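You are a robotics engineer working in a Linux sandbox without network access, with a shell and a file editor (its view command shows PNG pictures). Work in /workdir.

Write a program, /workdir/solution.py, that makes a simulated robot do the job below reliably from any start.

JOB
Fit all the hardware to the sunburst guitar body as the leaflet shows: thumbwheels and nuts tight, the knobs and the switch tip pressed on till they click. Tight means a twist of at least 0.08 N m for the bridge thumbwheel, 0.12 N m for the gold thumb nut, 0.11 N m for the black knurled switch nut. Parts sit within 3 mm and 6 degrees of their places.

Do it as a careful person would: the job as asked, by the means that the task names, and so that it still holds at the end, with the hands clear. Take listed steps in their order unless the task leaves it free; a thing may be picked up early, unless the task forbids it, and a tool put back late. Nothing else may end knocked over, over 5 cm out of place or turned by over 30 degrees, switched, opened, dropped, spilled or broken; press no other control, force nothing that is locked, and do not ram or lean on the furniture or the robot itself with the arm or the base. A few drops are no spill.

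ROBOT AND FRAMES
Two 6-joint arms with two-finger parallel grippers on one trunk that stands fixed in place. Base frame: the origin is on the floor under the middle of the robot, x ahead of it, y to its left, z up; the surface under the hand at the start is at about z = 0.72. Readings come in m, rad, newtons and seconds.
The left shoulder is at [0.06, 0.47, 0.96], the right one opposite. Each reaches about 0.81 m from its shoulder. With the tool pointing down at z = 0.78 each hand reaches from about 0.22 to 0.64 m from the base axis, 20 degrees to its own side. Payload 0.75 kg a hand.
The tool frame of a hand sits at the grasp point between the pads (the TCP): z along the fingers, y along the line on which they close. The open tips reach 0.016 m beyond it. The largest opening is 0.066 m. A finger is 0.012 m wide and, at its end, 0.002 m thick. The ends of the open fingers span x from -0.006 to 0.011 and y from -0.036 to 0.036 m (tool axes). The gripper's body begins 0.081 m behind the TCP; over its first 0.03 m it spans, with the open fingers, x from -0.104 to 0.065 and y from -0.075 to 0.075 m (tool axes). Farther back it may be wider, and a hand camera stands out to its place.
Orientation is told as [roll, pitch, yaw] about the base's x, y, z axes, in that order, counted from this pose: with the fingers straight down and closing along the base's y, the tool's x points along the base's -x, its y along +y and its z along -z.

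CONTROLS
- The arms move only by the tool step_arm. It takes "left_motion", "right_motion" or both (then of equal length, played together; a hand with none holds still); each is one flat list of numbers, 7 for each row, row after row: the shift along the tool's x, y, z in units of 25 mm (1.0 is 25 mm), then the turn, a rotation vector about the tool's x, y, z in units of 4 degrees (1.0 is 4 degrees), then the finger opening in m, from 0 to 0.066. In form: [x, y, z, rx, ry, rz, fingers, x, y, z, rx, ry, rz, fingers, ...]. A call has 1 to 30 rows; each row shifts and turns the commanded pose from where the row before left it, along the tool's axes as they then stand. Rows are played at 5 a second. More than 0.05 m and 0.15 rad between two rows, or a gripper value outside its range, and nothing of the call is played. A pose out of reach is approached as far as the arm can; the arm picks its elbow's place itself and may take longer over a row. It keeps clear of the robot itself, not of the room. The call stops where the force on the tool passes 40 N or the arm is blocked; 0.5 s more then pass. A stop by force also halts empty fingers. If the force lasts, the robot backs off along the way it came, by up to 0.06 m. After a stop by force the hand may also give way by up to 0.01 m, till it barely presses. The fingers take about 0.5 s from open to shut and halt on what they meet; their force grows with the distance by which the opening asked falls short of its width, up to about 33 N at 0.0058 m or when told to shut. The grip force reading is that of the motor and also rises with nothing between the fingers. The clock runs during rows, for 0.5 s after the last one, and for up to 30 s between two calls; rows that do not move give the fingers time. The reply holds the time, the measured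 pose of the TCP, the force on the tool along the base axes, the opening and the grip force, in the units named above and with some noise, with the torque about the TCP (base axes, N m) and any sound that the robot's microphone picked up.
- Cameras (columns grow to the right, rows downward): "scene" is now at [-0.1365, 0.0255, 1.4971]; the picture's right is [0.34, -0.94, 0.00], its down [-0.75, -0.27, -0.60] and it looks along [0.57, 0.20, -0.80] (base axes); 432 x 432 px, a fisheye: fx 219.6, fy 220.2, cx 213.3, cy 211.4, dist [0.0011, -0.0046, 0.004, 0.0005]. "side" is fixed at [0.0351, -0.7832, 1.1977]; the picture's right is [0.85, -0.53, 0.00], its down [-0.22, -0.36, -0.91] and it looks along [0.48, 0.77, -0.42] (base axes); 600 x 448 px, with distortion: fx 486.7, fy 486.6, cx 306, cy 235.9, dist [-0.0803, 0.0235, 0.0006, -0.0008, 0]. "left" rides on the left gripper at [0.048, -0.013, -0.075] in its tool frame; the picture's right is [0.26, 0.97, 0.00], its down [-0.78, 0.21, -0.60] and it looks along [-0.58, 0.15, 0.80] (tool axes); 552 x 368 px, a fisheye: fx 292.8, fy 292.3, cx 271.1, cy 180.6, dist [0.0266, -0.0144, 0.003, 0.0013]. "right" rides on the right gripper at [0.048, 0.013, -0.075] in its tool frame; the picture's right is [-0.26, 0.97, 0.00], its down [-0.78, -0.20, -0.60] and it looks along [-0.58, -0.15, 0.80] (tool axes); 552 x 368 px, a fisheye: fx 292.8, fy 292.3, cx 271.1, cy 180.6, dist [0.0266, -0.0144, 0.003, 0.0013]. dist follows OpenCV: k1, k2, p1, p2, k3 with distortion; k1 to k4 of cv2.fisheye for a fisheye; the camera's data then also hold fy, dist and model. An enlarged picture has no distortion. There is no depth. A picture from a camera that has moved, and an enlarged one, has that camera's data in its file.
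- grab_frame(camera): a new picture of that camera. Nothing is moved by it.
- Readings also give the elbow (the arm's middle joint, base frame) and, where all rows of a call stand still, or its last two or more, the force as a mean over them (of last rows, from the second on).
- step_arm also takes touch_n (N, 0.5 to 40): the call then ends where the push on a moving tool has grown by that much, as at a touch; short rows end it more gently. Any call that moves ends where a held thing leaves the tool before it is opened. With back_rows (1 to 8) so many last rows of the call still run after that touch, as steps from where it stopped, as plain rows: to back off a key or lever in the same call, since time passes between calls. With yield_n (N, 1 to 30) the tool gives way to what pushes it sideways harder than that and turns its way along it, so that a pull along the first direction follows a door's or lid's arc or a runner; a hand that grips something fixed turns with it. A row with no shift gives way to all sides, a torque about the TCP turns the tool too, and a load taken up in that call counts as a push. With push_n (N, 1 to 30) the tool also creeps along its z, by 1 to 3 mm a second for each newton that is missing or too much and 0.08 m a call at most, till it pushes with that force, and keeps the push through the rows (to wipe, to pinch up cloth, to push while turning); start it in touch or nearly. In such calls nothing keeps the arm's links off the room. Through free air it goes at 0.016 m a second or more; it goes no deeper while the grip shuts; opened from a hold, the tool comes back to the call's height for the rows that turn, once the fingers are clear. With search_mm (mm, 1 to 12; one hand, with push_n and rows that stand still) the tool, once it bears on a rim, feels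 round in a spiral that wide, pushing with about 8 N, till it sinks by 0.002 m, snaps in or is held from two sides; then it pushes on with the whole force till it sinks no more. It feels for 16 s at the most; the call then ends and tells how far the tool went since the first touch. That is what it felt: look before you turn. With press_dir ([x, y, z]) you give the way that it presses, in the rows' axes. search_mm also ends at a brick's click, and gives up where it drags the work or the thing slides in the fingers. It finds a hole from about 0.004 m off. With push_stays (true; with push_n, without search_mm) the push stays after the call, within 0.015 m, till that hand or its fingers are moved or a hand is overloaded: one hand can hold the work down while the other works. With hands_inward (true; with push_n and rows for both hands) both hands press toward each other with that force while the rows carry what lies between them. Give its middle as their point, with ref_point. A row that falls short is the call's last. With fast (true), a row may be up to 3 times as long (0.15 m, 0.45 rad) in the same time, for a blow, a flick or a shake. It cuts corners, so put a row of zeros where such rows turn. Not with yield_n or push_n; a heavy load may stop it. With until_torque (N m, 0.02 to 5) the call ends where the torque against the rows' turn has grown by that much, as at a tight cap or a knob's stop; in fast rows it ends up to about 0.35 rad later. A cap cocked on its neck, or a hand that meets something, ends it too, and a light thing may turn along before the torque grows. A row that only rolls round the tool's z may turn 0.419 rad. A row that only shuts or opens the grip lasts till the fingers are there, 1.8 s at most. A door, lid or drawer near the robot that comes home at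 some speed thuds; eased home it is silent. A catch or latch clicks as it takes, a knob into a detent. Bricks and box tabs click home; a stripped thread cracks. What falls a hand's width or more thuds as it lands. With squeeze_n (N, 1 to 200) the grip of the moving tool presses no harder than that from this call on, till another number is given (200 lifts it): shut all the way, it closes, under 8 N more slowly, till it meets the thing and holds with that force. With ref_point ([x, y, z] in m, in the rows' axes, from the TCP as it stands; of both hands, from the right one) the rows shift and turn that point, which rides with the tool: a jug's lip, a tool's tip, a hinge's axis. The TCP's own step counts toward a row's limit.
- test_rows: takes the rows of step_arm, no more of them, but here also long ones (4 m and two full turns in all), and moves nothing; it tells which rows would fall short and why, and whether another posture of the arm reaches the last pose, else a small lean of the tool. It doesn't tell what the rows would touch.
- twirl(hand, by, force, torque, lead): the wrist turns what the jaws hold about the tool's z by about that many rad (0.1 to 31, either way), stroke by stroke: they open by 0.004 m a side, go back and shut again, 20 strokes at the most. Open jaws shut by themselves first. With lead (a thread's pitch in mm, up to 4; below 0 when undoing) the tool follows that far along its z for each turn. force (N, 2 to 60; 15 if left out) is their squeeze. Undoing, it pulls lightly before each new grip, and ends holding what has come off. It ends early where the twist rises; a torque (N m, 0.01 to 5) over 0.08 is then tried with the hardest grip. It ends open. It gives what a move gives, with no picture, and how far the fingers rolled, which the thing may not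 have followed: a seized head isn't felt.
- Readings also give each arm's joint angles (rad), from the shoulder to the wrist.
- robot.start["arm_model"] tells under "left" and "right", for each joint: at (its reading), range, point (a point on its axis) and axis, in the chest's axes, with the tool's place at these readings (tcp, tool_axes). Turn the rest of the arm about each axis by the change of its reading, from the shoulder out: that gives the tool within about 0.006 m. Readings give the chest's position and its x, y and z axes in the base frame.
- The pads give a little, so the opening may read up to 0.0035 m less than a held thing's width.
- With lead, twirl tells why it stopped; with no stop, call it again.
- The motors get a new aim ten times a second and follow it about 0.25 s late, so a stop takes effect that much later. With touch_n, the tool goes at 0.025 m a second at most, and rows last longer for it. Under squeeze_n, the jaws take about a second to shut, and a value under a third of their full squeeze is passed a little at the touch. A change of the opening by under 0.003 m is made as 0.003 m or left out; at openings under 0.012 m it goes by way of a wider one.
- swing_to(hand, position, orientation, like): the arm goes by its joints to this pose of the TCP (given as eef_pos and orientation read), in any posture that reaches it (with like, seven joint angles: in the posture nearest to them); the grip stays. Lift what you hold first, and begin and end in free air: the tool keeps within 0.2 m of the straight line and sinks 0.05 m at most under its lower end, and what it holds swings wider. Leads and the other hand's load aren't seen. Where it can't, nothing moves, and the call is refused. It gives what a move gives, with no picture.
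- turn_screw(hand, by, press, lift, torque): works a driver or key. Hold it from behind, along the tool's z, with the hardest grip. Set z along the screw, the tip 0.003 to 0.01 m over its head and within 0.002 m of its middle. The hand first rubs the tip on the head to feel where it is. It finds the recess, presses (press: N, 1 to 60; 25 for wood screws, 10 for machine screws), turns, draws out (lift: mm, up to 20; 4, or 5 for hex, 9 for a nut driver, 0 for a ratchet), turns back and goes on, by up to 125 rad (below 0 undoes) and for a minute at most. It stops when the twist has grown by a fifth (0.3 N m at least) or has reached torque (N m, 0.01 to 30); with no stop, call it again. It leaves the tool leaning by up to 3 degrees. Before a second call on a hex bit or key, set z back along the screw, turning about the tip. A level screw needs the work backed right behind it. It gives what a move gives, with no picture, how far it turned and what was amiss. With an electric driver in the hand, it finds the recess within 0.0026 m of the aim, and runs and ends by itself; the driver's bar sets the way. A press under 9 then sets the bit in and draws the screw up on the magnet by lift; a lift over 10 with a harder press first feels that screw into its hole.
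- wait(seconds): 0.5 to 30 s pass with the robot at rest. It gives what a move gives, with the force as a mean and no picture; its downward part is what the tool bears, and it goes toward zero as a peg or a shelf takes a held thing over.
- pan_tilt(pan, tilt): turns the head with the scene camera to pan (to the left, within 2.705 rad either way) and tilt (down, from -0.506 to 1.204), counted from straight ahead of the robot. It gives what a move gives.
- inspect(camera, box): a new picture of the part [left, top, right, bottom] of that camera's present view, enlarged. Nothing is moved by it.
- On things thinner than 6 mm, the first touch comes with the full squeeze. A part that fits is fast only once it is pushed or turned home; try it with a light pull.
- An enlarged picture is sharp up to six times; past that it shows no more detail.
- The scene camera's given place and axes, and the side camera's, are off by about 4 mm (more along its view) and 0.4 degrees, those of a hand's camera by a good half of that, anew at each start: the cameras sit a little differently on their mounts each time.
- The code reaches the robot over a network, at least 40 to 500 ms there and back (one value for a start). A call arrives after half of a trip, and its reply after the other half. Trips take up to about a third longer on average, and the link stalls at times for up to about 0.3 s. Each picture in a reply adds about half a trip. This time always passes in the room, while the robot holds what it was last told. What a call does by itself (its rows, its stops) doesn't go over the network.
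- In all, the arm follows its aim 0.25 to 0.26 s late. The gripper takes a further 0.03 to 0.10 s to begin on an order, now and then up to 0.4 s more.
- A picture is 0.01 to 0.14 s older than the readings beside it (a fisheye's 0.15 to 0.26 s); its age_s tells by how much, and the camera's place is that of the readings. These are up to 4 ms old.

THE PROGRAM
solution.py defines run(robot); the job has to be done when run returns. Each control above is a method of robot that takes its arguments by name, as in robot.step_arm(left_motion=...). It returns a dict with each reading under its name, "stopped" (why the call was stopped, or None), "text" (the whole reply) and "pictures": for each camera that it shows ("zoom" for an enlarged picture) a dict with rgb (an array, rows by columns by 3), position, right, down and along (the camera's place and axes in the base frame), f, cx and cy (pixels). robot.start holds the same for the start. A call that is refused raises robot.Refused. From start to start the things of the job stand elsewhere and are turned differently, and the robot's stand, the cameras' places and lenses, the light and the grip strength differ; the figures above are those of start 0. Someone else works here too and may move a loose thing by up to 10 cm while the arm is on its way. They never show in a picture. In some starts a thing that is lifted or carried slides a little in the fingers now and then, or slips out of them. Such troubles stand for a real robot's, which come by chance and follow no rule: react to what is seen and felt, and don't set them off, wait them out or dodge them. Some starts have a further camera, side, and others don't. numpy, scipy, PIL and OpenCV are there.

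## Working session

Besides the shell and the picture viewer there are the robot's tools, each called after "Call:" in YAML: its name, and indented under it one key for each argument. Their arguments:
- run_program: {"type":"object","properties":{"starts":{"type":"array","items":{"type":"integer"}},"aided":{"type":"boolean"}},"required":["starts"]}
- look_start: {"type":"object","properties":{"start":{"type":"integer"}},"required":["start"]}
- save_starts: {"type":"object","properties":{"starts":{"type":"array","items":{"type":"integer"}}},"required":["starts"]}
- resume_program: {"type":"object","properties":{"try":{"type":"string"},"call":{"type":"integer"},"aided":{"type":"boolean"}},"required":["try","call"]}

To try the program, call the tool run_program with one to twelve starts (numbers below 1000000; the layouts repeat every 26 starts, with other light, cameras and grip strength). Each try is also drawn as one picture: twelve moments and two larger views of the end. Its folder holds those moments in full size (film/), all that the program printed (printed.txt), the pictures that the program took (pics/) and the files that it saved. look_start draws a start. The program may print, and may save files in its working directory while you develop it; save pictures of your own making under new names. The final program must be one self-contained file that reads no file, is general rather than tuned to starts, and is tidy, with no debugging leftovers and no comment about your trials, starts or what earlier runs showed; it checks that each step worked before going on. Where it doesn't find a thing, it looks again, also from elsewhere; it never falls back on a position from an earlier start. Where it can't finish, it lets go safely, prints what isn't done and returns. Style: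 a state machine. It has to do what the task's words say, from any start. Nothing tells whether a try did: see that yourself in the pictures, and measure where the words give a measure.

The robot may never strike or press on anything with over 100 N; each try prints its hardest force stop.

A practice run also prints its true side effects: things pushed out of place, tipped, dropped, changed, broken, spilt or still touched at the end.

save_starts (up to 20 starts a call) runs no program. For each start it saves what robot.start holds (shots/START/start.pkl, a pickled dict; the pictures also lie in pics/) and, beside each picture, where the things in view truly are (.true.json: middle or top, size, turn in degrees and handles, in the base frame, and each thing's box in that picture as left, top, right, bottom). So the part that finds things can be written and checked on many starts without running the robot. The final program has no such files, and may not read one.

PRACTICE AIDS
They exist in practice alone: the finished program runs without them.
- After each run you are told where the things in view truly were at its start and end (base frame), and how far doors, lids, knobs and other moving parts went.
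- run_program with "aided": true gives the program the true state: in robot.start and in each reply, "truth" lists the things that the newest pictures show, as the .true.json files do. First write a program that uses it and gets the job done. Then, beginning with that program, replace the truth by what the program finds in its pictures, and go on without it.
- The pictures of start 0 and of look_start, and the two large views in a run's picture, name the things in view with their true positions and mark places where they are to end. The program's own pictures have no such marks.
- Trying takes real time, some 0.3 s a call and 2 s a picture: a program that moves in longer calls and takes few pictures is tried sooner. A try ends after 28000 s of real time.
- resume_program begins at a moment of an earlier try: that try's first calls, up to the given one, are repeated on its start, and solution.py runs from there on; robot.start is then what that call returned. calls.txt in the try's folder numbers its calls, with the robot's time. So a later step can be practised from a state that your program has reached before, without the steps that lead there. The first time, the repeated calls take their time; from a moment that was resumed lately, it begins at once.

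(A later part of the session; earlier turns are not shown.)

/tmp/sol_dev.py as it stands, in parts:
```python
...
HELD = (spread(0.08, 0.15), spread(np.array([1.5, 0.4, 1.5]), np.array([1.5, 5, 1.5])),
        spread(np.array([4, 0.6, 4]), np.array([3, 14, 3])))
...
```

Call:
run_program:
  starts: [0,7,1,10,2,13,6,8]

```text
start 0: the program ran to its end; ended at 330 s after 175 calls; force stops 0; side effects: none; picture: runs/018_start0/film.png
truly, at the start (base frame, m): cream twin-coil pickup middle [0.59, 0.335, 0.742], turned -90.0 degrees; pickup ring middle [0.583, 0.433, 0.733], turned 25.0 degrees; black twin-coil pickup middle [0.47, 0.321, 0.742], turned -117.0 degrees; pickup ring middle [0.475, 0.418, 0.733], turned -90.0 degrees; narrow copper coil middle [0.335, 0.315, 0.742], turned -53.0 degrees; white coil cover middle [0.357, 0.393, 0.736], turned 47.0 degrees; six-saddle bridge middle [0.489, -0.319, 0.736], turned -84.0 degrees; gold tailpiece middle [0.614, -0.333, 0.735], turned -78.0 degrees; cream switch washer middle [0.385, -0.255, 0.738], turned -90.0 degrees; barrel jack middle [0.433, -0.388, 0.743], turned 87.0 degrees; bridge thumbwheel middle [0.352, -0.321, 0.732], turned 8.0 degrees; gold thumb nut middle [0.289, -0.257, 0.726], turned 31.0 degrees; bridge thumbwheel middle [0.476, -0.245, 0.732], turned -173.0 degrees; gold thumb nut middle [0.499, -0.397, 0.735], turned -109.0 degrees; amber speed knob middle [0.334, -0.271, 0.736], turned 22.0 degrees; amber speed knob middle [0.29, -0.365, 0.732], turned 153.0 degrees
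truly, at the end (base frame, m): cream twin-coil pickup middle [0.59, 0.335, 0.742], turned -90.0 degrees; pickup ring middle [0.583, 0.433, 0.733], turned 25.0 degrees; black twin-coil pickup middle [0.47, 0.321, 0.742], turned -117.0 degrees; pickup ring middle [0.475, 0.418, 0.733], turned -90.0 degrees; narrow copper coil middle [0.335, 0.315, 0.742], turned -53.0 degrees; white coil cover middle [0.357, 0.393, 0.736], turned 47.0 degrees; six-saddle bridge middle [0.489, -0.319, 0.736], turned -84.0 degrees; gold tailpiece middle [0.614, -0.333, 0.735], turned -78.0 degrees; cream switch washer middle [0.385, -0.255, 0.738], turned -90.0 degrees; barrel jack middle [0.433, -0.388, 0.743], turned 87.0 degrees; bridge thumbwheel middle [0.438, 0.128, 0.779], turned 176.0 degrees; gold thumb nut middle [0.289, -0.257, 0.726], turned 31.0 degrees; bridge thumbwheel middle [0.476, -0.245, 0.732], turned -173.0 degrees; gold thumb nut middle [0.499, -0.397, 0.735], turned -109.0 degrees; amber speed knob middle [0.334, -0.271, 0.736], turned 22.0 degrees; amber speed knob middle [0.29, -0.365, 0.732], turned 154.0 degrees
Fitted: thumbwheel
All the hardware is fitted.

start 7: the program ran to its end; ended at 1160 s after 725 calls; force stops 8, the hardest at 46 N; side effects: none; picture: runs/018_start7/film.png
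truly, at the start (base frame, m): cream twin-coil pickup middle [0.54, 0.285, 0.742], turned -90.0 degrees; pickup ring middle [0.54, 0.368, 0.733], turned -90.0 degrees; black twin-coil pickup middle [0.425, 0.285, 0.742], turned -90.0 degrees; pickup ring middle [0.416, 0.386, 0.733], turned 152.0 degrees; narrow copper coil middle [0.337, 0.285, 0.742], turned -120.0 degrees; white coil cover middle [0.255, 0.295, 0.736], turned -35.0 degrees; six-saddle bridge middle [0.434, -0.415, 0.736], turned -12.0 degrees; gold tailpiece middle [0.52, -0.415, 0.735], turned -90.0 degrees; cream switch washer middle [0.335, -0.305, 0.738], turned -90.0 degrees; barrel jack middle [0.525, -0.459, 0.743], turned -81.0 degrees; bridge thumbwheel middle [0.24, -0.296, 0.723], turned 127.0 degrees; gold thumb nut middle [0.241, -0.393, 0.726], turned -74.0 degrees; bridge thumbwheel middle [0.539, -0.35, 0.732], turned -10.0 degrees; gold thumb nut middle [0.479, -0.462, 0.735], turned 166.0 degrees; amber speed knob middle [0.285, -0.305, 0.736], turned -90.0 degrees; amber speed knob middle [0.285, -0.401, 0.736], turned -90.0 degrees
truly, at the end (base frame, m): cream twin-coil pickup middle [0.542, 0.284, 0.742], turned -90.0 degrees; pickup ring middle [0.542, 0.367, 0.733], turned -90.0 degrees; black twin-coil pickup middle [0.427, 0.284, 0.742], turned -90.0 degrees; pickup ring middle [0.418, 0.385, 0.733], turned 152.0 degrees; narrow copper coil middle [0.339, 0.284, 0.742], turned -120.0 degrees; white coil cover middle [0.257, 0.294, 0.736], turned -35.0 degrees; six-saddle bridge middle [0.435, -0.416, 0.736], turned -12.0 degrees; gold tailpiece middle [0.42, 0.128, 0.783], turned -89.0 degrees; cream switch washer middle [0.336, -0.306, 0.738], turned -90.0 degrees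; barrel jack middle [0.526, -0.46, 0.743], turned -81.0 degrees; bridge thumbwheel middle [0.24, -0.296, 0.723], turned 127.0 degrees; gold thumb nut middle [0.38, 0.127, 0.795], turned 97.0 degrees; bridge thumbwheel middle [0.54, -0.351, 0.732], turned -10.0 degrees; gold thumb nut middle [0.38, 0.127, 0.807], turned 29.0 degrees; amber speed knob middle [0.286, -0.306, 0.736], turned -90.0 degrees; amber speed knob middle [0.286, -0.402, 0.736], turned -90.0 degrees
Fitted: tailpiece
thumb nut: stopped in row 17 (left hand): the held thing left the tool; the commanded pose is now the measured one
thumb nut: stopped in row 9 (left hand): the force on the tool passed its limit at 46 N (the readings are from after the stop); the commanded pose is now the measured one
thumb nut: stopped in row 8 (left hand): the force on the tool passed its limit at 42 N (the readings are from after the stop); the commanded pose is now the measured one
thumb nut: stopped in row 7 (left hand): the force on the tool passed its limit at 40 N (the readings are from after the stop); the commanded pose is now the measured one
thumb nut: stopped in row 7 (left hand): the force on the tool passed its limit at 46 N (the readings are from after the stop); the commanded pose is now the measured one
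thumb nut: stopped in row 7 (left hand): the force on the tool passed its limit at 40 N (the readings are from after the stop); the commanded pose is now the measured one
thumb nut: stopped in row 6 (left hand): the force on the tool passed its limit at 46 N (the readings are from after the stop); the commanded pose is now the measured one
thumb nut: stopped in row 7 (left hand): the force on the tool passed its limit at 46 N (the readings are from after the stop); the commanded pose is now the measured one
thumb nut: stopped in row 9 (left hand): the force on the tool passed its limit at 40 N (the readings are from after the stop); the commanded pose is now the measured one
Not done: thumb nut
All the hardware is fitted.

start 1: the program ran to its end; ended at 222 s after 128 calls; force stops 0; side effects: none; picture: runs/018_start1/film.png
truly, at the start (base frame, m): cream twin-coil pickup middle [0.334, 0.363, 0.742], turned 132.0 degrees; pickup ring middle [0.59, 0.468, 0.733], turned -90.0 degrees; black twin-coil pickup middle [0.475, 0.385, 0.742], turned -90.0 degrees; pickup ring middle [0.384, 0.478, 0.733], turned 179.0 degrees; narrow copper coil middle [0.413, 0.379, 0.742], turned -171.0 degrees; white coil cover middle [0.308, 0.476, 0.736], turned -150.0 degrees; six-saddle bridge middle [0.618, -0.245, 0.736], turned 26.0 degrees; gold tailpiece middle [0.57, -0.315, 0.735], turned -90.0 degrees; cream switch washer middle [0.385, -0.205, 0.738], turned -90.0 degrees; barrel jack middle [0.385, -0.349, 0.743], turned -90.0 degrees; bridge thumbwheel middle [0.546, -0.205, 0.732], turned 104.0 degrees; gold thumb nut middle [0.41, -0.303, 0.735], turned -7.0 degrees; bridge thumbwheel middle [0.422, -0.219, 0.732], turned 31.0 degrees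; gold thumb nut middle [0.59, -0.369, 0.735], turned 125.0 degrees; amber speed knob middle [0.476, -0.285, 0.736], turned -155.0 degrees; amber speed knob middle [0.291, -0.269, 0.733], turned 90.0 degrees
truly, at the end (base frame, m): cream twin-coil pickup middle [0.334, 0.363, 0.742], turned 132.0 degrees; pickup ring middle [0.59, 0.468, 0.733], turned -90.0 degrees; black twin-coil pickup middle [0.475, 0.121, 0.773], turned -90.0 degrees; pickup ring middle [0.475, 0.122, 0.778], turned 90.0 degrees; narrow copper coil middle [0.413, 0.379, 0.742], turned -171.0 degrees; white coil cover middle [0.308, 0.476, 0.736], turned -150.0 degrees; six-saddle bridge middle [0.618, -0.245, 0.736], turned 26.0 degrees; gold tailpiece middle [0.57, -0.315, 0.735], turned -90.0 degrees; cream switch washer middle [0.385, -0.205, 0.738], turned -90.0 degrees; barrel jack middle [0.385, -0.349, 0.743], turned -90.0 degrees; bridge thumbwheel middle [0.546, -0.205, 0.732], turned 104.0 degrees; gold thumb nut middle [0.41, -0.303, 0.735], turned -7.0 degrees; bridge thumbwheel middle [0.422, -0.219, 0.732], turned 31.0 degrees; gold thumb nut middle [0.59, -0.369, 0.735], turned 125.0 degrees; amber speed knob middle [0.476, -0.285, 0.736], turned -155.0 degrees; amber speed knob middle [0.291, -0.269, 0.733], turned 90.0 degrees
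Fitted: black pickup
Fitted: pickup ring
All the hardware is fitted.

start 10: the program ran to its end; ended at 337 s after 200 calls; force stops 0; side effects: none; picture: runs/018_start10/film.png
truly, at the start (base frame, m): cream twin-coil pickup middle [0.516, 0.392, 0.742], turned -92.0 degrees; pickup ring middle [0.54, 0.468, 0.733], turned -90.0 degrees; black twin-coil pickup middle [0.398, 0.362, 0.742], turned -81.0 degrees; pickup ring middle [0.403, 0.47, 0.733], turned 166.0 degrees; narrow copper coil middle [0.323, 0.407, 0.742], turned 174.0 degrees; white coil cover middle [0.267, 0.379, 0.736], turned 42.0 degrees; six-saddle bridge middle [0.483, -0.262, 0.736], turned -113.0 degrees; gold tailpiece middle [0.52, -0.315, 0.735], turned -90.0 degrees; cream switch washer middle [0.335, -0.205, 0.738], turned -90.0 degrees; barrel jack middle [0.337, -0.366, 0.743], turned -168.0 degrees; bridge thumbwheel middle [0.409, -0.251, 0.732], turned 101.0 degrees; gold thumb nut middle [0.238, -0.265, 0.726], turned -126.0 degrees; bridge thumbwheel middle [0.447, -0.208, 0.732], turned -12.0 degrees; gold thumb nut middle [0.299, -0.333, 0.735], turned -28.0 degrees; amber speed knob middle [0.285, -0.205, 0.736], turned -90.0 degrees; amber speed knob middle [0.229, -0.199, 0.732], turned -88.0 degrees
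truly, at the end (base frame, m): cream twin-coil pickup middle [0.516, 0.392, 0.742], turned -92.0 degrees; pickup ring middle [0.54, 0.468, 0.733], turned -90.0 degrees; black twin-coil pickup middle [0.398, 0.362, 0.742], turned -81.0 degrees; pickup ring middle [0.403, 0.47, 0.733], turned 166.0 degrees; narrow copper coil middle [0.323, 0.407, 0.742], turned 174.0 degrees; white coil cover middle [0.267, 0.379, 0.736], turned 42.0 degrees; six-saddle bridge middle [0.483, -0.262, 0.736], turned -113.0 degrees; gold tailpiece middle [0.52, -0.315, 0.735], turned -90.0 degrees; cream switch washer middle [0.335, -0.205, 0.738], turned -90.0 degrees; barrel jack middle [0.338, 0.262, 0.77], turned -93.0 degrees; bridge thumbwheel middle [0.409, -0.251, 0.732], turned 101.0 degrees; gold thumb nut middle [0.238, -0.265, 0.726], turned -126.0 degrees; bridge thumbwheel middle [0.447, -0.208, 0.732], turned -12.0 degrees; gold thumb nut middle [0.299, -0.333, 0.735], turned -28.0 degrees; amber speed knob middle [0.337, 0.125, 0.784], turned -136.0 degrees; amber speed knob middle [0.229, -0.199, 0.732], turned -88.0 degrees
Fitted: amber knob
Fitted: jack
All the hardware is fitted.

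start 2: the program ran to its end; ended at 3274 s after 1652 calls; force stops 0; side effects: none; picture: runs/018_start2/film.png
truly, at the start (base frame, m): cream twin-coil pickup middle [0.394, 0.211, 0.742], turned -151.0 degrees; pickup ring middle [0.54, 0.318, 0.733], turned -90.0 degrees; black twin-coil pickup middle [0.27, 0.254, 0.742], turned 105.0 degrees; pickup ring middle [0.425, 0.318, 0.733], turned -90.0 degrees; narrow copper coil middle [0.333, 0.256, 0.742], turned -2.0 degrees; white coil cover middle [0.544, 0.225, 0.736], turned 113.0 degrees; six-saddle bridge middle [0.52, -0.39, 0.736], turned -90.0 degrees; gold tailpiece middle [0.52, -0.465, 0.735], turned -90.0 degrees; cream switch washer middle [0.335, -0.355, 0.738], turned -90.0 degrees; barrel jack middle [0.519, -0.528, 0.743], turned -131.0 degrees; bridge thumbwheel middle [0.445, -0.355, 0.732], turned 134.0 degrees; gold thumb nut middle [0.492, -0.422, 0.735], turned -46.0 degrees; bridge thumbwheel middle [0.297, -0.416, 0.732], turned 76.0 degrees; gold thumb nut middle [0.474, -0.513, 0.735], turned -119.0 degrees; amber speed knob middle [0.336, -0.405, 0.736], turned -10.0 degrees; amber speed knob middle [0.23, -0.4, 0.727], turned -11.0 degrees
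truly, at the end (base frame, m): cream twin-coil pickup middle [0.395, 0.212, 0.742], turned -150.0 degrees; pickup ring middle [0.541, 0.319, 0.733], turned -90.0 degrees; black twin-coil pickup middle [0.271, 0.255, 0.742], turned 106.0 degrees; pickup ring middle [0.426, 0.319, 0.733], turned -90.0 degrees; narrow copper coil middle [0.334, 0.257, 0.742], turned -2.0 degrees; white coil cover middle [0.545, 0.226, 0.736], turned 113.0 degrees; six-saddle bridge middle [0.521, -0.389, 0.736], turned -90.0 degrees; gold tailpiece middle [0.521, -0.464, 0.735], turned -90.0 degrees; cream switch washer middle [0.336, -0.354, 0.738], turned -89.0 degrees; barrel jack middle [0.52, -0.527, 0.743], turned -130.0 degrees; bridge thumbwheel middle [0.446, -0.354, 0.732], turned 135.0 degrees; gold thumb nut middle [0.493, -0.421, 0.735], turned -46.0 degrees; bridge thumbwheel middle [0.298, -0.415, 0.732], turned 76.0 degrees; gold thumb nut middle [0.475, -0.512, 0.735], turned -119.0 degrees; amber speed knob middle [0.337, -0.404, 0.736], turned -10.0 degrees; amber speed knob middle [0.23, -0.4, 0.727], turned -11.0 degrees
Not done: washer, switch nut, switch tip
switch nut: stopped in row 5 (right hand): the held thing left the tool; the commanded pose is now the measured one
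Not done: switch nut, switch tip
switch tip: the part does not find its seat
switch tip: the fingers closed on 0 mm, not on 10 mm
switch tip: the part does not find its seat
switch tip: the part does not find its seat
switch tip: the part does not find its seat
switch tip: the part does not find its seat
switch tip: the part does not find its seat
switch tip: the part does not find its seat
switch tip: the fingers closed on 4 mm, not on 10 mm
Not done: switch tip
All the hardware is fitted.

start 13: the program ran to its end; ended at 980 s after 634 calls; force stops 0; side effects: none; picture: runs/018_start13/film.png
truly, at the start (base frame, m): cream twin-coil pickup middle [0.563, 0.253, 0.742], turned -126.0 degrees; pickup ring middle [0.59, 0.368, 0.733], turned -90.0 degrees; black twin-coil pickup middle [0.452, 0.296, 0.742], turned 75.0 degrees; pickup ring middle [0.475, 0.368, 0.733], turned -90.0 degrees; narrow copper coil middle [0.323, 0.283, 0.742], turned 69.0 degrees; white coil cover middle [0.336, 0.386, 0.736], turned 43.0 degrees; six-saddle bridge middle [0.592, -0.327, 0.736], turned -88.0 degrees; gold tailpiece middle [0.57, -0.415, 0.735], turned -90.0 degrees; cream switch washer middle [0.385, -0.305, 0.738], turned -90.0 degrees; barrel jack middle [0.419, -0.494, 0.729], turned 167.0 degrees; bridge thumbwheel middle [0.373, -0.342, 0.732], turned 161.0 degrees; gold thumb nut middle [0.599, -0.362, 0.735], turned 103.0 degrees; bridge thumbwheel middle [0.287, -0.385, 0.723], turned -81.0 degrees; gold thumb nut middle [0.474, -0.445, 0.735], turned -42.0 degrees; amber speed knob middle [0.528, -0.37, 0.736], turned 87.0 degrees; amber speed knob middle [0.335, -0.401, 0.736], turned -90.0 degrees
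truly, at the end (base frame, m): cream twin-coil pickup middle [0.563, 0.253, 0.742], turned -126.0 degrees; pickup ring middle [0.59, 0.368, 0.733], turned -90.0 degrees; black twin-coil pickup middle [0.452, 0.296, 0.742], turned 75.0 degrees; pickup ring middle [0.475, 0.368, 0.733], turned -90.0 degrees; narrow copper coil middle [0.323, 0.283, 0.742], turned 69.0 degrees; white coil cover middle [0.336, 0.386, 0.736], turned 44.0 degrees; six-saddle bridge middle [0.593, -0.327, 0.736], turned -88.0 degrees; gold tailpiece middle [0.571, -0.415, 0.735], turned -90.0 degrees; cream switch washer middle [0.386, -0.305, 0.738], turned -90.0 degrees; barrel jack middle [0.388, 0.162, 0.77], turned -44.0 degrees; bridge thumbwheel middle [0.374, -0.342, 0.732], turned 161.0 degrees; gold thumb nut middle [0.6, -0.362, 0.735], turned 103.0 degrees; bridge thumbwheel middle [0.287, -0.385, 0.723], turned -81.0 degrees; gold thumb nut middle [0.475, -0.445, 0.735], turned -42.0 degrees; amber speed knob middle [0.529, -0.37, 0.736], turned 87.0 degrees; amber speed knob middle [0.336, -0.401, 0.736], turned -90.0 degrees
switch tip: the part does not find its seat
switch tip: the part does not find its seat
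switch tip: the part does not find its seat
switch tip: the part does not find its seat
switch tip: the part does not find its seat
switch tip: the part does not find its seat
switch tip: the part does not find its seat
switch tip: the part does not find its seat
switch tip: the part does not find its seat
switch tip: the part does not find its seat
switch tip: the part does not find its seat
switch tip: the part does not find its seat
switch tip: the part does not find its seat
switch tip: the part does not find its seat
Not done: switch tip, jack
Fitted: jack
All the hardware is fitted.

start 6: the program ran to its end; ended at 271 s after 206 calls; force stops 0; side effects: none; picture: runs/018_start6/film.png
truly, at the start (base frame, m): cream twin-coil pickup middle [0.618, 0.382, 0.742], turned -69.0 degrees; pickup ring middle [0.572, 0.46, 0.733], turned 79.0 degrees; black twin-coil pickup middle [0.525, 0.385, 0.742], turned -90.0 degrees; pickup ring middle [0.458, 0.48, 0.733], turned -11.0 degrees; narrow copper coil middle [0.366, 0.366, 0.742], turned -106.0 degrees; white coil cover middle [0.389, 0.45, 0.736], turned 8.0 degrees; six-saddle bridge middle [0.62, -0.24, 0.736], turned -90.0 degrees; gold tailpiece middle [0.638, -0.321, 0.735], turned -30.0 degrees; cream switch washer middle [0.435, -0.205, 0.738], turned -90.0 degrees; barrel jack middle [0.548, -0.344, 0.743], turned -79.0 degrees; bridge thumbwheel middle [0.466, -0.249, 0.732], turned 171.0 degrees; gold thumb nut middle [0.341, -0.224, 0.726], turned 48.0 degrees; bridge thumbwheel middle [0.492, -0.286, 0.732], turned -177.0 degrees; gold thumb nut middle [0.503, -0.357, 0.735], turned 35.0 degrees; amber speed knob middle [0.582, -0.199, 0.736], turned -174.0 degrees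; amber speed knob middle [0.402, -0.264, 0.736], turned -57.0 degrees
truly, at the end (base frame, m): cream twin-coil pickup middle [0.618, 0.382, 0.742], turned -69.0 degrees; pickup ring middle [0.572, 0.46, 0.733], turned 79.0 degrees; black twin-coil pickup middle [0.525, 0.385, 0.742], turned -90.0 degrees; pickup ring middle [0.458, 0.48, 0.733], turned -11.0 degrees; narrow copper coil middle [0.525, 0.076, 0.773], turned -90.0 degrees; white coil cover middle [0.525, 0.076, 0.782], turned 90.0 degrees; six-saddle bridge middle [0.62, -0.24, 0.736], turned -90.0 degrees; gold tailpiece middle [0.638, -0.321, 0.735], turned -30.0 degrees; cream switch washer middle [0.435, -0.205, 0.738], turned -90.0 degrees; barrel jack middle [0.548, -0.344, 0.743], turned -79.0 degrees; bridge thumbwheel middle [0.466, -0.249, 0.732], turned 171.0 degrees; gold thumb nut middle [0.341, -0.224, 0.726], turned 48.0 degrees; bridge thumbwheel middle [0.492, -0.286, 0.732], turned -177.0 degrees; gold thumb nut middle [0.503, -0.357, 0.735], turned 35.0 degrees; amber speed knob middle [0.582, -0.199, 0.736], turned -174.0 degrees; amber speed knob middle [0.402, -0.264, 0.736], turned -57.0 degrees
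Fitted: copper coil
Fitted: coil cover
All the hardware is fitted.

start 8: the program ran to its end; ended at 355 s after 227 calls; force stops 0; side effects: none; picture: runs/018_start8/film.png
truly, at the start (base frame, m): cream twin-coil pickup middle [0.64, 0.285, 0.742], turned -90.0 degrees; pickup ring middle [0.64, 0.368, 0.733], turned -90.0 degrees; black twin-coil pickup middle [0.433, 0.238, 0.742], turned -89.0 degrees; pickup ring middle [0.504, 0.373, 0.733], turned -19.0 degrees; narrow copper coil middle [0.401, 0.305, 0.742], turned 119.0 degrees; white coil cover middle [0.514, 0.259, 0.736], turned -39.0 degrees; six-saddle bridge middle [0.62, -0.34, 0.736], turned -90.0 degrees; gold tailpiece middle [0.659, -0.413, 0.735], turned -14.0 degrees; cream switch washer middle [0.435, -0.305, 0.738], turned -90.0 degrees; barrel jack middle [0.608, -0.453, 0.743], turned -173.0 degrees; bridge thumbwheel middle [0.332, -0.398, 0.723], turned 138.0 degrees; gold thumb nut middle [0.553, -0.295, 0.735], turned -90.0 degrees; bridge thumbwheel middle [0.497, -0.395, 0.732], turned -113.0 degrees; gold thumb nut middle [0.426, -0.475, 0.735], turned -128.0 degrees; amber speed knob middle [0.34, -0.301, 0.732], turned 109.0 degrees; amber speed knob middle [0.427, -0.419, 0.736], turned 51.0 degrees
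truly, at the end (base frame, m): cream twin-coil pickup middle [0.64, 0.285, 0.742], turned -90.0 degrees; pickup ring middle [0.64, 0.368, 0.733], turned -90.0 degrees; black twin-coil pickup middle [0.433, 0.238, 0.742], turned -89.0 degrees; pickup ring middle [0.504, 0.373, 0.733], turned -19.0 degrees; narrow copper coil middle [0.401, 0.305, 0.742], turned 119.0 degrees; white coil cover middle [0.514, 0.259, 0.736], turned -39.0 degrees; six-saddle bridge middle [0.526, 0.079, 0.783], turned -91.0 degrees; gold tailpiece middle [0.659, -0.413, 0.735], turned -14.0 degrees; cream switch washer middle [0.435, -0.305, 0.738], turned -90.0 degrees; barrel jack middle [0.608, -0.453, 0.743], turned -173.0 degrees; bridge thumbwheel middle [0.332, -0.398, 0.723], turned 138.0 degrees; gold thumb nut middle [0.553, -0.295, 0.735], turned -90.0 degrees; bridge thumbwheel middle [0.497, -0.395, 0.732], turned -113.0 degrees; gold thumb nut middle [0.426, -0.475, 0.735], turned -128.0 degrees; amber speed knob middle [0.34, -0.301, 0.732], turned 110.0 degrees; amber speed knob middle [0.427, -0.419, 0.736], turned 51.0 degrees
Fitted: bridge
Fitted: black knob
All the hardware is fitted.
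```

```bash
cd /workdir; cat > dev/lg.sh <<'EOF'
#!/bin/bash
# lg.sh run [pattern]
grep -a "${2:-^STATE\|^STATUS\|^PLAN\|^WAY\|^STROKE\|^CHECK\|^MISHAP\|^HELD\|^LYING\|^STOCK\|^BODY\|heard}" /workdir/runs/$1/log.txt | sed 's/  */ /g' | cut -c1-${W:-170}
EOF
chmod +x dev/lg.sh; dev/lg.sh 018_start7 | sed -n 1,95p
```

```text
STATE SURVEY tries 0 real 0.0967 cpu 0.364 pic 0
STOCK 20 bridge boa [ 9 -385 0] 1 q0.58; cream pickup boa [114 315 0] 0 q0.56; black knob boa [-139 -323 0] 1 q0.61; thumb nut boa [ 54 -433 0] 1 q0.59; switch tip boa [ 
STATE NEXT tries 0 real 279 cpu 34.5 pic 30
STATE PLAN tailpiece tries 0 real 279 cpu 34.5 pic 30
PLAN tailpiece right from board [ 96.3 -385.8 -0.4] lean 0.764 cost 0.176 3.7 tilt 0 exact True skew 0 gap 31 arc 0
STATE PICK tailpiece tries 1 real 280 cpu 35.3 pic 30
LYING tailpiece board True 0.898 [-1. 1.1 0.4 9.8 6.4 0.2]
STATE CARRY tailpiece tries 1 real 349 cpu 35.7 pic 34
STATUS xyz [ 93.4 -540.4 -18.1] axis [-0.1 1.9] yaw 0.0229 q 0.891
HELD 18.2 [ 0.1 -0.5 -0.5 35.2 -5.8 -2.8] 0.891
WAY body 0.238 3.29 [-90. 10. 0.]
STATE PLAN tailpiece tries 1 real 386 cpu 36.3 pic 37
PLAN tailpiece left from body [-90. 10. 0.] lean 0 cost 0.142 0.244 tilt 0 exact True skew 0 gap 31 arc 0
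STATE PICK tailpiece tries 2 real 386 cpu 36.4 pic 37
LYING tailpiece body True 0.925 [-0.8 0.1 0.8 8.8 4.6 6.5]
STATE CARRY tailpiece tries 2 real 434 cpu 36.9 pic 41
STATUS xyz [ -91.2 -141.1 26.3] axis [-0.4 -1. ] yaw -29.7 q 0.907
HELD 18.2 [ -0.1 0.1 -0.8 -10.6 -5.6 2. ] 0.907
WAY goal 0.1 0 [ 0. 149.2 3. ]
STATE INSERT tailpiece tries 2 real 436 cpu 37.1 pic 42
STATUS xyz [ 0.3 29.7 41.7] axis [ 0.6 -0.2] yaw -0.212 q 0.887
STATUS xyz [ 0.1 -0.4 29.7] axis [-0.2 -0.3] yaw -0.105 q 0.841
STATUS xyz [ 0.4 0.1 25.1] axis [-0.2 -0.4] yaw -0.151 q 0.835
STATUS xyz [ 0.6 -0.6 21.8] axis [ 0. -0.1] yaw 0.0304 q 0.867
STATUS xyz [ 1. -1.4 22.8] axis [-0.2 0.1] yaw 0.0274 q 0.863
STATUS xyz [-1.3 0.5 19.5] axis [-0. -0.] yaw 0.178 q 0.876
STATUS xyz [-0.4 0.2 13.1] axis [ 0.1 -0.2] yaw 0.106 q 0.864
STATUS xyz [-1. 0.4 4.7] axis [-0.1 0. ] yaw -0.282 q 0.854
STATUS xyz [-1.1 0.2 3.7] axis [-0.2 0.2] yaw -0.254 q 0.855
STATE RELEASE tailpiece tries 2 real 528 cpu 38.3 pic 52
STATE CHECK tailpiece tries 2 real 536 cpu 38.3 pic 52
CHECK tailpiece seen True q 0.904 xyz [-0.8 0.1 3.7] axis [ 0.6 -0.3] yaw -0.125 fastened False
STATE NEXT tailpiece tries 2 real 540 cpu 38.5 pic 54
STATE PLAN thumb nut tries 0 real 540 cpu 38.5 pic 54
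PLAN thumb nut right from board [-184.6 -363.4 -9. ] lean 1.29 cost 0.251 6.58 tilt 10 exact True skew 0 gap 27.8 arc 0
STATE PICK thumb nut tries 1 real 542 cpu 39.6 pic 54
LYING thumb nut board True 0.803 [ 0.3 0.3 1.3 8.5 -9.9 0.1]
STATE CARRY thumb nut tries 1 real 592 cpu 40.3 pic 59
STATUS xyz [-140.1 -520.2 -25.3] axis [-0. 0.2] yaw 4.45 q 0.773
HELD 14.6 [-0.3 -0.2 -0.5 12.3 -7. 2.2] 0.773
WAY body 0.193 6.15 [-100. 10. 0.]
STATE PLAN thumb nut tries 1 real 631 cpu 40.8 pic 62
PLAN thumb nut left from body [-100. 10. 0.] lean 0 cost 1.16e-05 3.15 tilt 0 exact True skew 0 gap 27.8 arc 0
STATE PICK thumb nut tries 2 real 632 cpu 41.5 pic 62
LYING thumb nut body True 0.848 [-0. -0.5 1. -7.5 1.4 -0.5]
STATE CARRY thumb nut tries 2 real 677 cpu 42.3 pic 67
STATUS xyz [ -59. -138. 27.3] axis [-0.4 0.1] yaw -60.1 q 0.828
HELD 14.6 [ 1.1 0.1 -0.6 -4.7 -2.7 0. ] 0.828
WAY goal 3.15 0 [-41.1 149.2 22.1]
STATE INSERT thumb nut tries 2 real 679 cpu 42.5 pic 68
STATUS xyz [ 1.6 0.3 43.2] axis [-0.5 0.6] yaw -83.8 q 0.717
STATUS xyz [-0.5 -0.4 30.5] axis [-0.2 0.1] yaw -83.7 q 0.73
STATUS xyz [-1.3 0.2 24.6] axis [ 0.3 -0.1] yaw -84.3 q 0.727
STATUS xyz [-0.8 -0.2 22.3] axis [ 0.2 -0.1] yaw -84 q 0.673
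STATUS xyz [-0.6 -0.5 24. ] axis [ 0.1 -0. ] yaw -84.2 q 0.743
STATUS xyz [-0.8 -0.2 22.5] axis [ 0.1 -0. ] yaw -83.9 q 0.75
STATUS xyz [-0.5 -0.3 23. ] axis [0.2 0.1] yaw -84.2 q 0.754
STATUS xyz [-0.5 -0.5 22.7] axis [-0. 0.1] yaw -83.7 q 0.755
STATUS xyz [ 0.7 -1.1 28. ] axis [-0.4 0.4] yaw -83.8 q 0.74
STATUS xyz [-0. -0.3 22.6] axis [0.1 0.1] yaw -84.2 q 0.742
STATE RELEASE thumb nut tries 2 real 831 cpu 43.5 pic 79
STATE CHECK thumb nut tries 2 real 836 cpu 43.5 pic 79
CHECK thumb nut seen True q 0.869 xyz [-0.4 -0.5 21. ] axis [0.3 0.1] yaw -84.2 fastened False
STATE REGRIP thumb nut tries 3 real 839 cpu 43.7 pic 81
PLAN thumb nut left from body [-41.5 148.7 21. ] lean 0.338 cost 3.15 3.15 tilt 0 exact True skew 0 gap 23.8 arc 282
STATE SCREW thumb nut tries 3 real 875 cpu 44.7 pic 85
STROKE turned 282 stiff False z 20.41 [ 0. -0.] idle 0 q 0.712
STROKE turned 282 stiff False z 19.91 [-0. -0.] idle 0 q 0.704
STROKE turned 282 stiff False z 19.21 [-0. -0.] idle 0 q 0.698
STROKE turned 282 stiff False z 18.57 [-0. 0.] idle 0 q 0.724
STROKE turned 282 stiff False z 17.86 [-0. -0.] idle 0 q 0.715
STROKE turned 282 stiff False z 17.37 [-0. 0.] idle 0 q 0.697
STROKE turned 282 stiff False z 16.79 [-0. -0.] idle 0 q 0.698
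STROKE turned 25.2 stiff True z 16.58 [-0. -0.] idle 0.64 q 0.693
STROKE turned 72.1 stiff True z 16.64 [-0. -0.] idle 2.1 q 0.664
STROKE turned 282 stiff False z 16.28 [-0. -0.] idle 0 q 0.685
STROKE turned 282 stiff False z 16.12 [-0. 0.] idle 5.11 q 0.69
STROKE turned 281 stiff False z 15.96 [-0. 0.] idle 10.2 q 0.694
MISHAP SCREW stopped in row 17 (left hand): the held thing left the tool; the commanded pose is now the measured one
STATE RECOVER thumb nut tries 4 real 1747 cpu 47.2 pic 97
STATE SEARCH thumb nut tries 5 real 1752 cpu 47.2 pic 97
BODY moved [-3.6 4.1 17. ] 0.543
STOCK 19 bridge boa [ 9 -385 0] 1 q0.58; cream pickup boa [114 315 0] 0 q0.56; black knob boa [-139 -323 0] 1 q0.61; thumb nut boa [ 54 -433 0] 1 q0.59; switch tip boa [ 
STOCK 19 cream pickup boa [115 315 0] 0 q0.61; bridge boa [ 9 -385 0] 1 q0.58; black knob boa [-139 -323 0] 1 q0.61; thumb nut boa [ 54 -433 0] 1 q0.59; switch tip boa [ 
STOCK 19 cream pickup boa [115 315 0] 0 q0.61; bridge boa [ 9 -385 0] 1 q0.58; black knob boa [-139 -323 0] 1 q0.61; thumb nut boa [ 54 -433 0] 1 q0.59; switch tip boa [ 
STOCK 19 bridge boa [ 9 -385 0] 1 q0.58; cream pickup boa [114 315 0] 0 q0.58; thumb nut boa [ 54 -433 0] 1 q0.59; switch tip boa [ -53 -356 5] 89 q0.57
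STOCK 19 bridge boa [ 9 -385 0] 1 q0.57; cream pickup boa [114 315 0] 0 q0.58; jack boa [ 101 -430 -1] 0 q0.60; black knob boa [-139 -323 -1] 1 q0.58; switch tip boa [ -5
STOCK 18 bridge boa [ 9 -385 0] 1 q0.57; jack boa [ 101 -430 -1] 0 q0.60; black knob boa [-139 -323 -1] 1 q0.58; switch tip boa [ -52 -354 5] 89 q0.62
STOCK 19 bridge boa [ 9 -385 0] 1 q0.57; cream pickup boa [115 314 0] 1 q0.54; jack boa [ 101 -430 -1] 0 q0.60; black knob boa [-139 -323 -1] 1 q0.58; switch tip boa [ -5
STOCK 19 cream pickup boa [116 314 1] 0 q0.62; bridge boa [ 9 -385 0] 1 q0.57; jack boa [ 101 -430 -1] 0 q0.60; black knob boa [-139 -323 -1] 1 q0.58; switch tip boa [ -5
STOCK 19 cream pickup boa [116 314 1] 0 q0.62; bridge boa [ 9 -385 0] 1 q0.57; jack boa [ 101 -430 -1] 0 q0.60; black knob boa [-139 -323 -1] 1 q0.58; switch tip boa [ -5
STOCK 19 cream pickup boa [116 314 1] 0 q0.62; bridge boa [ 9 -385 0] 1 q0.57; jack boa [ 101 -430 -1] 0 q0.60; black knob boa [-139 -323 -1] 1 q0.58; switch tip boa [ -5
STOCK 19 cream pickup boa [116 314 1] 0 q0.62; bridge boa [ 9 -385 0] 0 q0.55; switch tip boa [ -53 -354 5] 89 q0.58; switch nut boa [ -50 -316 0] 1 q0.59; black knob boa
STOCK 18 cream pickup boa [116 314 1] 0 q0.62; switch tip boa [ -53 -354 5] 89 q0.78; switch nut boa [ -50 -316 0] 1 q0.59; jack boa [ 101 -428 0] 1 q0.52; black knob boa
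STOCK 18 cream pickup boa [116 314 1] 0 q0.62; jack boa [ 101 -430 0] 1 q0.59; switch tip boa [ -53 -355 5] 89 q0.56; black knob boa [-140 -323 -1] 1 q0.53
```

```bash
cd /workdir; grep -a -n "STROKE turned 282 stiff False z 17.37" -A70 runs/018_start7/log.txt | grep -a "rows\|STROKE" | sed 's/  */ /g' | cut -c1-150 | head -36; echo; W=150 dev/lg.sh 018_start2 | sed -n 1,60p
```

```text
457:STROKE turned 282 stiff False z 17.37 [-0. 0.] idle 0 q 0.697
458-L t 415 rows 1 miss [-0.1 0.8 -0.2 -1.8 0.9 2.5] F [ 5.5 -5.1 -2. ] Mz 0.00 gap 24.1 
459-L t 416 rows 2 touch [ 0.1 0.6 -0.1 -0.8 1.4 3. ] F [ 6. -6.7 0.6] Mz 0.00 gap 14.8 
460-L t 423 rows 36 touch [-0.1 -0.5 0.3 -3.3 -3.3 6.4] F [ 6.6 -6. 0.4] Mz 0.09 gap 14.3 {'until_torque': 0.2} 
461-L t 425 rows 36 touch [ 0.7 -0.4 0.2 -4.6 -3.4 5.9] F [ 4.8 -5.9 1. ] Mz 0.01 gap 14.6 {'until_torque': 0.2} 
462-L t 426 rows 1 touch [ 1.5 0.5 0.5 -5.4 -3. -6.1] F [ 2.4 -3.8 -2.8] Mz -0.01 gap 23.5 
463-L t 430 rows 17 miss [-0.3 0.9 -0.2 0.6 1. 1.4] F [ 2.8 -2.6 -2.5] Mz 0.01 gap 23.5 {'fast': True} 
466-STROKE turned 282 stiff False z 16.79 [-0. -0.] idle 0 q 0.698
467-L t 431 rows 1 miss [ 0.3 -0.5 0.8 -3. 0.2 4.2] F [-4. 4.1 1.2] Mz -0.06 gap 23.5 
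468-L t 433 rows 2 touch [ 0.2 -0.3 0.3 -3.2 -0.1 2.7] F [-2.7 3.3 2.5] Mz -0.04 gap 15.1 
469-L t 435 rows 36 touch [ 4. 4.6 1.5 -4.6 1.3 -2621.2] F [ 2.6 -2.9 2.1] Mz 0.02 gap 14.3 stopped in row 4 (left hand): the torque grew by the amoun
470-L t 436 rows 1 touch [-0.1 -0. 0. -0. 0.1 2. ] F [ 1.3 -1.8 0.7] Mz 0.01 gap 24.4 
471-L t 437 rows 3 miss [-0.2 0.3 -1.8 0.9 1.6 -2.7] F [ 4.6 -4.3 -1.7] Mz 0.05 gap 24.4 {'fast': True} 
474-STROKE turned 25.2 stiff True z 16.58 [-0. -0.] idle 0.64 q 0.693
475-L t 438 rows 1 miss [-0.7 -0. -0.3 3.3 -4. -0.4] F [ 5.2 -4.5 -2.8] Mz 0.02 gap 24.4 
476-L t 439 rows 2 touch [ 0.1 0.3 0. -0.8 0. -1. ] F [ 5.9 -6.2 -1.9] Mz -0.01 gap 15.1 
477-L t 443 rows 36 touch [ 10.5 5.7 0.5 6.5 -2.9 2844.1] F [ 3.8 -2.5 2.5] Mz -0.02 gap 14.3 stopped in row 12 (left hand): the torque grew by the am
478-L t 444 rows 1 touch [-1. -0. -0.8 2.2 0.5 10.1] F [ 3.5 -4.1 -0.2] Mz 0.03 gap 24.1 
479-L t 446 rows 6 miss [-1.9 0.4 -2.7 5.3 1.4 8.6] F [ 4.4 -5.3 -2.8] Mz 0.06 gap 24.1 {'fast': True} 
482-STROKE turned 72.1 stiff True z 16.64 [-0. -0.] idle 2.1 q 0.664
483-L t 447 rows 1 miss [-0.7 0.3 -0.4 2.6 5.7 0.8] F [ 0.1 -1.6 -2.5] Mz -0.02 gap 24.1 
484-L t 448 rows 2 touch [ 0.3 0.2 0.9 -2.8 -0.2 -1.7] F [ 3.5 -3.4 -3.1] Mz 0.00 gap 15.1 
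485-L t 459 rows 36 touch [-2.9 -2. 1.2 -2.9 0.7 -1.6] F [ 0.7 -1.3 0.1] Mz 0.04 gap 14.8 {'until_torque': 0.2} 
486-L t 461 rows 36 touch [-6.6 0.6 1. 11.3 13. 10. ] F [-2.8 0.1 1.5] Mz 0.23 gap 14 {'until_torque': 0.2} 
487-L t 462 rows 1 touch [-0.1 2.3 1.1 -0.8 3. -5.3] F [ 2.7 -2.2 -1.6] Mz 0.05 gap 24.1 
488-L t 466 rows 17 miss [-0.2 -0.4 -0. -1.4 -1.8 -6.6] F [ 4.1 -5.7 -3.4] Mz -0.03 gap 24.1 {'fast': True} 
491-STROKE turned 282 stiff False z 16.28 [-0. -0.] idle 0 q 0.685
492-L t 467 rows 1 miss [-0.4 -0.2 1.3 -2.2 1.6 -1.8] F [-2. 3.5 0.8] Mz -0.04 gap 24.1 
493-L t 468 rows 2 touch [0.1 0. 0.4 0.1 0. 5.2] F [-0.1 1.6 3.7] Mz -0.02 gap 15.1 
494-L t 480 rows 36 touch [-2. -1.9 0.6 -1.4 2.1 10.2] F [ 2.2 -3.9 -1.5] Mz 0.08 gap 14.8 {'until_torque': 0.2} 
495-L t 482 rows 36 touch [ 1.4 -0. 0.5 -2.9 -0.6 7.6] F [ 4.1 -5.6 -2.8] Mz 0.04 gap 14.8 {'until_torque': 0.2} 
496-L t 483 rows 1 touch [ 1.3 0.8 -0.3 -2. -2. 3.7] F [ 4.8 -5.4 -2.4] Mz 0.03 gap 23.8 
497-L t 487 rows 17 miss [ 0.8 0.3 0. -1.6 0.6 5.5] F [ 5.1 -4.5 -3.6] Mz 0.00 gap 23.8 {'fast': True} 
500-STROKE turned 282 stiff False z 16.12 [-0. 0.] idle 5.11 q 0.69
501-L t 488 rows 1 miss [ 0.3 0.7 -0.6 -0.9 -3.1 -2.1] F [ 5.7 -5.5 -3. ] Mz 0.01 gap 23.8 
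502-L t 489 rows 2 touch [-0.3 0.2 -0.2 0.6 -1.1 -0.9] F [ 3.3 -4.3 -0.1] Mz 0.06 gap 15.1 

STATE SURVEY tries 0 real 0.0811 cpu 0.298 pic 0
STOCK 20 black pickup boa [-156 335 0] 2 q0.62; switch tip boa [ 53 -255 5] 89 q0.78
STATE NEXT tries 0 real 291 cpu 30 pic 30
STATE PLAN washer tries 0 real 291 cpu 30 pic 30
PLAN washer right from board [ -90.2 -274.8 8.1] lean 0.113 cost 0.0156 0.0168 tilt 0 exact True skew 0 gap 46 arc 0
STATE PICK washer tries 1 real 292 cpu 30.1 pic 30
LYING washer board True 1.11 [ 0.6 0.5 0.5 -12.1 3. 0.1]
STATE CARRY washer tries 1 real 363 cpu 30.6 pic 34
STATUS xyz [-176.1 -189.2 -7.9] axis [-0.7 1.4] yaw 31.2 q 0.76
HELD 31.7 [ 0.4 -0.1 -0.7 22.1 2.8 -0. ] 0.76
STATE GIVE_UP washer tries 1 real 366 cpu 31.7 pic 35
STATE NEXT washer tries 0 real 376 cpu 31.8 pic 35
STATE PLAN switch nut tries 0 real 376 cpu 31.8 pic 35
PLAN switch nut right from board [ 2.3 -399.2 -0.1] lean 0.332 cost 0.044 2.58 tilt 0 exact True skew 0 gap 28.3 arc 0
STATE PICK switch nut tries 1 real 377 cpu 32.1 pic 35
LYING switch nut board True 0.733 [-0.5 0.7 1.4 -1.5 1.7 0.3]
STATE CARRY switch nut tries 1 real 408 cpu 32.8 pic 39
STATUS xyz [ -83.8 -313.5 -14.7] axis [-0.3 0.2] yaw 10.6 q 0.659
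HELD 16 [ -0.9 0. -0.4 -0.6 -19.7 -0. ] 0.659
WAY goal 2.5 0 [ 86.2 -90.9 7.4]
STATE INSERT switch nut tries 1 real 411 cpu 33 pic 40
STATUS xyz [ 0.9 0.6 29.8] axis [-0.2 -0.6] yaw 0.77 q 0.786
STATUS xyz [ 0.7 0.2 16.2] axis [-0.3 -0.3] yaw 0.253 q 0.736
STATUS xyz [-0.8 -0.4 10.6] axis [0.1 0. ] yaw 0.205 q 0.735
STATUS xyz [-0.8 -0.2 8.6] axis [0.2 0.1] yaw -0.256 q 0.72
STATUS xyz [ 0.1 -0. 11.4] axis [0.3 0.4] yaw -0.393 q 0.728
STATUS xyz [ 1. 1. 10.] axis [-0. -0.] yaw 0.0322 q 0.738
STATUS xyz [ 1.4 1.3 10.9] axis [ 0.1 -0.3] yaw 0.153 q 0.706
STATUS xyz [-1. -0.2 8.7] axis [0.6 0.3] yaw -0.101 q 0.711
STATUS xyz [-0.7 -0.2 10.2] axis [0.3 0.1] yaw 0.0207 q 0.774
STATUS xyz [-0.6 -0.2 8.3] axis [0.1 0.1] yaw 0.0226 q 0.793
STATE RELEASE switch nut tries 1 real 622 cpu 34.4 pic 51
STATE CHECK switch nut tries 1 real 629 cpu 34.4 pic 51
CHECK switch nut seen True q 0.718 xyz [0.7 0.2 8.6] axis [0.1 0.7] yaw 0.023 fastened False
STATE REGRIP switch nut tries 2 real 635 cpu 34.7 pic 53
PLAN switch nut right from body [ 86.9 -90.7 8.6] lean 0.681 cost 2.5 2.58 tilt 0 exact True skew 0 gap 24.3 arc 288
STATE SCREW switch nut tries 2 real 679 cpu 35.7 pic 58
STROKE turned 288 stiff False z 6.83 [ 0.1 -0. ] idle 0 q 0.697
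STROKE turned 287 stiff False z 6.04 [ 0.1 -0. ] idle 0 q 0.681
STROKE turned 288 stiff False z 5.31 [ 0.1 -0. ] idle 0 q 0.634
STROKE turned 287 stiff False z 4.58 [ 0.1 -0. ] idle 0 q 0.671
STROKE turned 288 stiff False z 3.72 [ 0.1 -0. ] idle 0 q 0.628
STROKE turned 288 stiff False z 2.98 [ 0.1 -0. ] idle 0 q 0.623
MISHAP SCREW stopped in row 5 (right hand): the held thing left the tool; the commanded pose is now the measured one
STATE RECOVER switch nut tries 3 real 1180 cpu 37.2 pic 64
STATE SEARCH switch nut tries 4 real 1184 cpu 37.3 pic 64
STOCK 18 black pickup boa [-156 335 0] 2 q0.62; switch tip boa [ 53 -255 5] 89 q0.78
STOCK 19 black pickup boa [-156 335 0] 2 q0.62; switch tip boa [ 53 -255 5] 89 q0.56
STOCK 19 black pickup boa [-156 335 0] 2 q0.62; switch tip boa [ 53 -255 5] 89 q0.65; jack boa [ 95 -450 -1] 1 q0.56; bridge boa [ 96 -310 0] 0 q0.49
STOCK 19 black pickup boa [-156 335 0] 2 q0.62; bridge boa [ 96 -310 0] 0 q0.60; switch tip boa [ 53 -255 5] 89 q0.79; jack boa [ 96 -449 -1] 1 q0.60;
STOCK 19 bridge boa [ 96 -310 0] 0 q0.60; switch tip boa [ 53 -255 5] 89 q0.79; jack boa [ 96 -449 -1] 1 q0.60; thumbwheel boa [-128 -336 0] 0 q0.62
STOCK 20 bridge boa [ 96 -310 0] 0 q0.60; jack boa [ 96 -449 -1] 1 q0.60; thumbwheel boa [-128 -336 0] 0 q0.62; switch tip boa [ 51 -255 5] 89 q0.58; 
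STOCK 20 bridge boa [ 96 -310 0] 0 q0.60; jack boa [ 96 -449 -1] 1 q0.60; thumbwheel boa [-128 -336 0] 0 q0.62; switch tip boa [ 51 -255 5] 89 q0.58; 
STATE PLAN switch nut tries 4 real 1702 cpu 104 pic 110
PLAN none [ 299.3 -133.2 -0.8]
STATE SEARCH switch nut tries 5 real 1703 cpu 105 pic 110
STOCK 19 bridge boa [ 96 -310 0] 0 q0.60; jack boa [ 96 -449 -1] 1 q0.60; thumbwheel boa [-128 -336 0] 0 q0.62; switch tip boa [ 51 -255 5] 89 q0.58
STOCK 19 switch tip boa [ 53 -255 5] 89 q0.69; thumbwheel boa [-128 -336 0] 0 q0.62; jack boa [ 95 -450 -1] 0 q0.55
STOCK 19 bridge boa [ 96 -310 0] 0 q0.59; switch tip boa [ 53 -255 5] 89 q0.75; jack boa [ 96 -450 -1] 1 q0.59
STOCK 19 bridge boa [ 96 -310 0] 0 q0.59; switch tip boa [ 53 -255 5] 89 q0.75; jack boa [ 96 -450 -1] 1 q0.59; black knob boa [-150 -392 0] 1 q0.61; 
```

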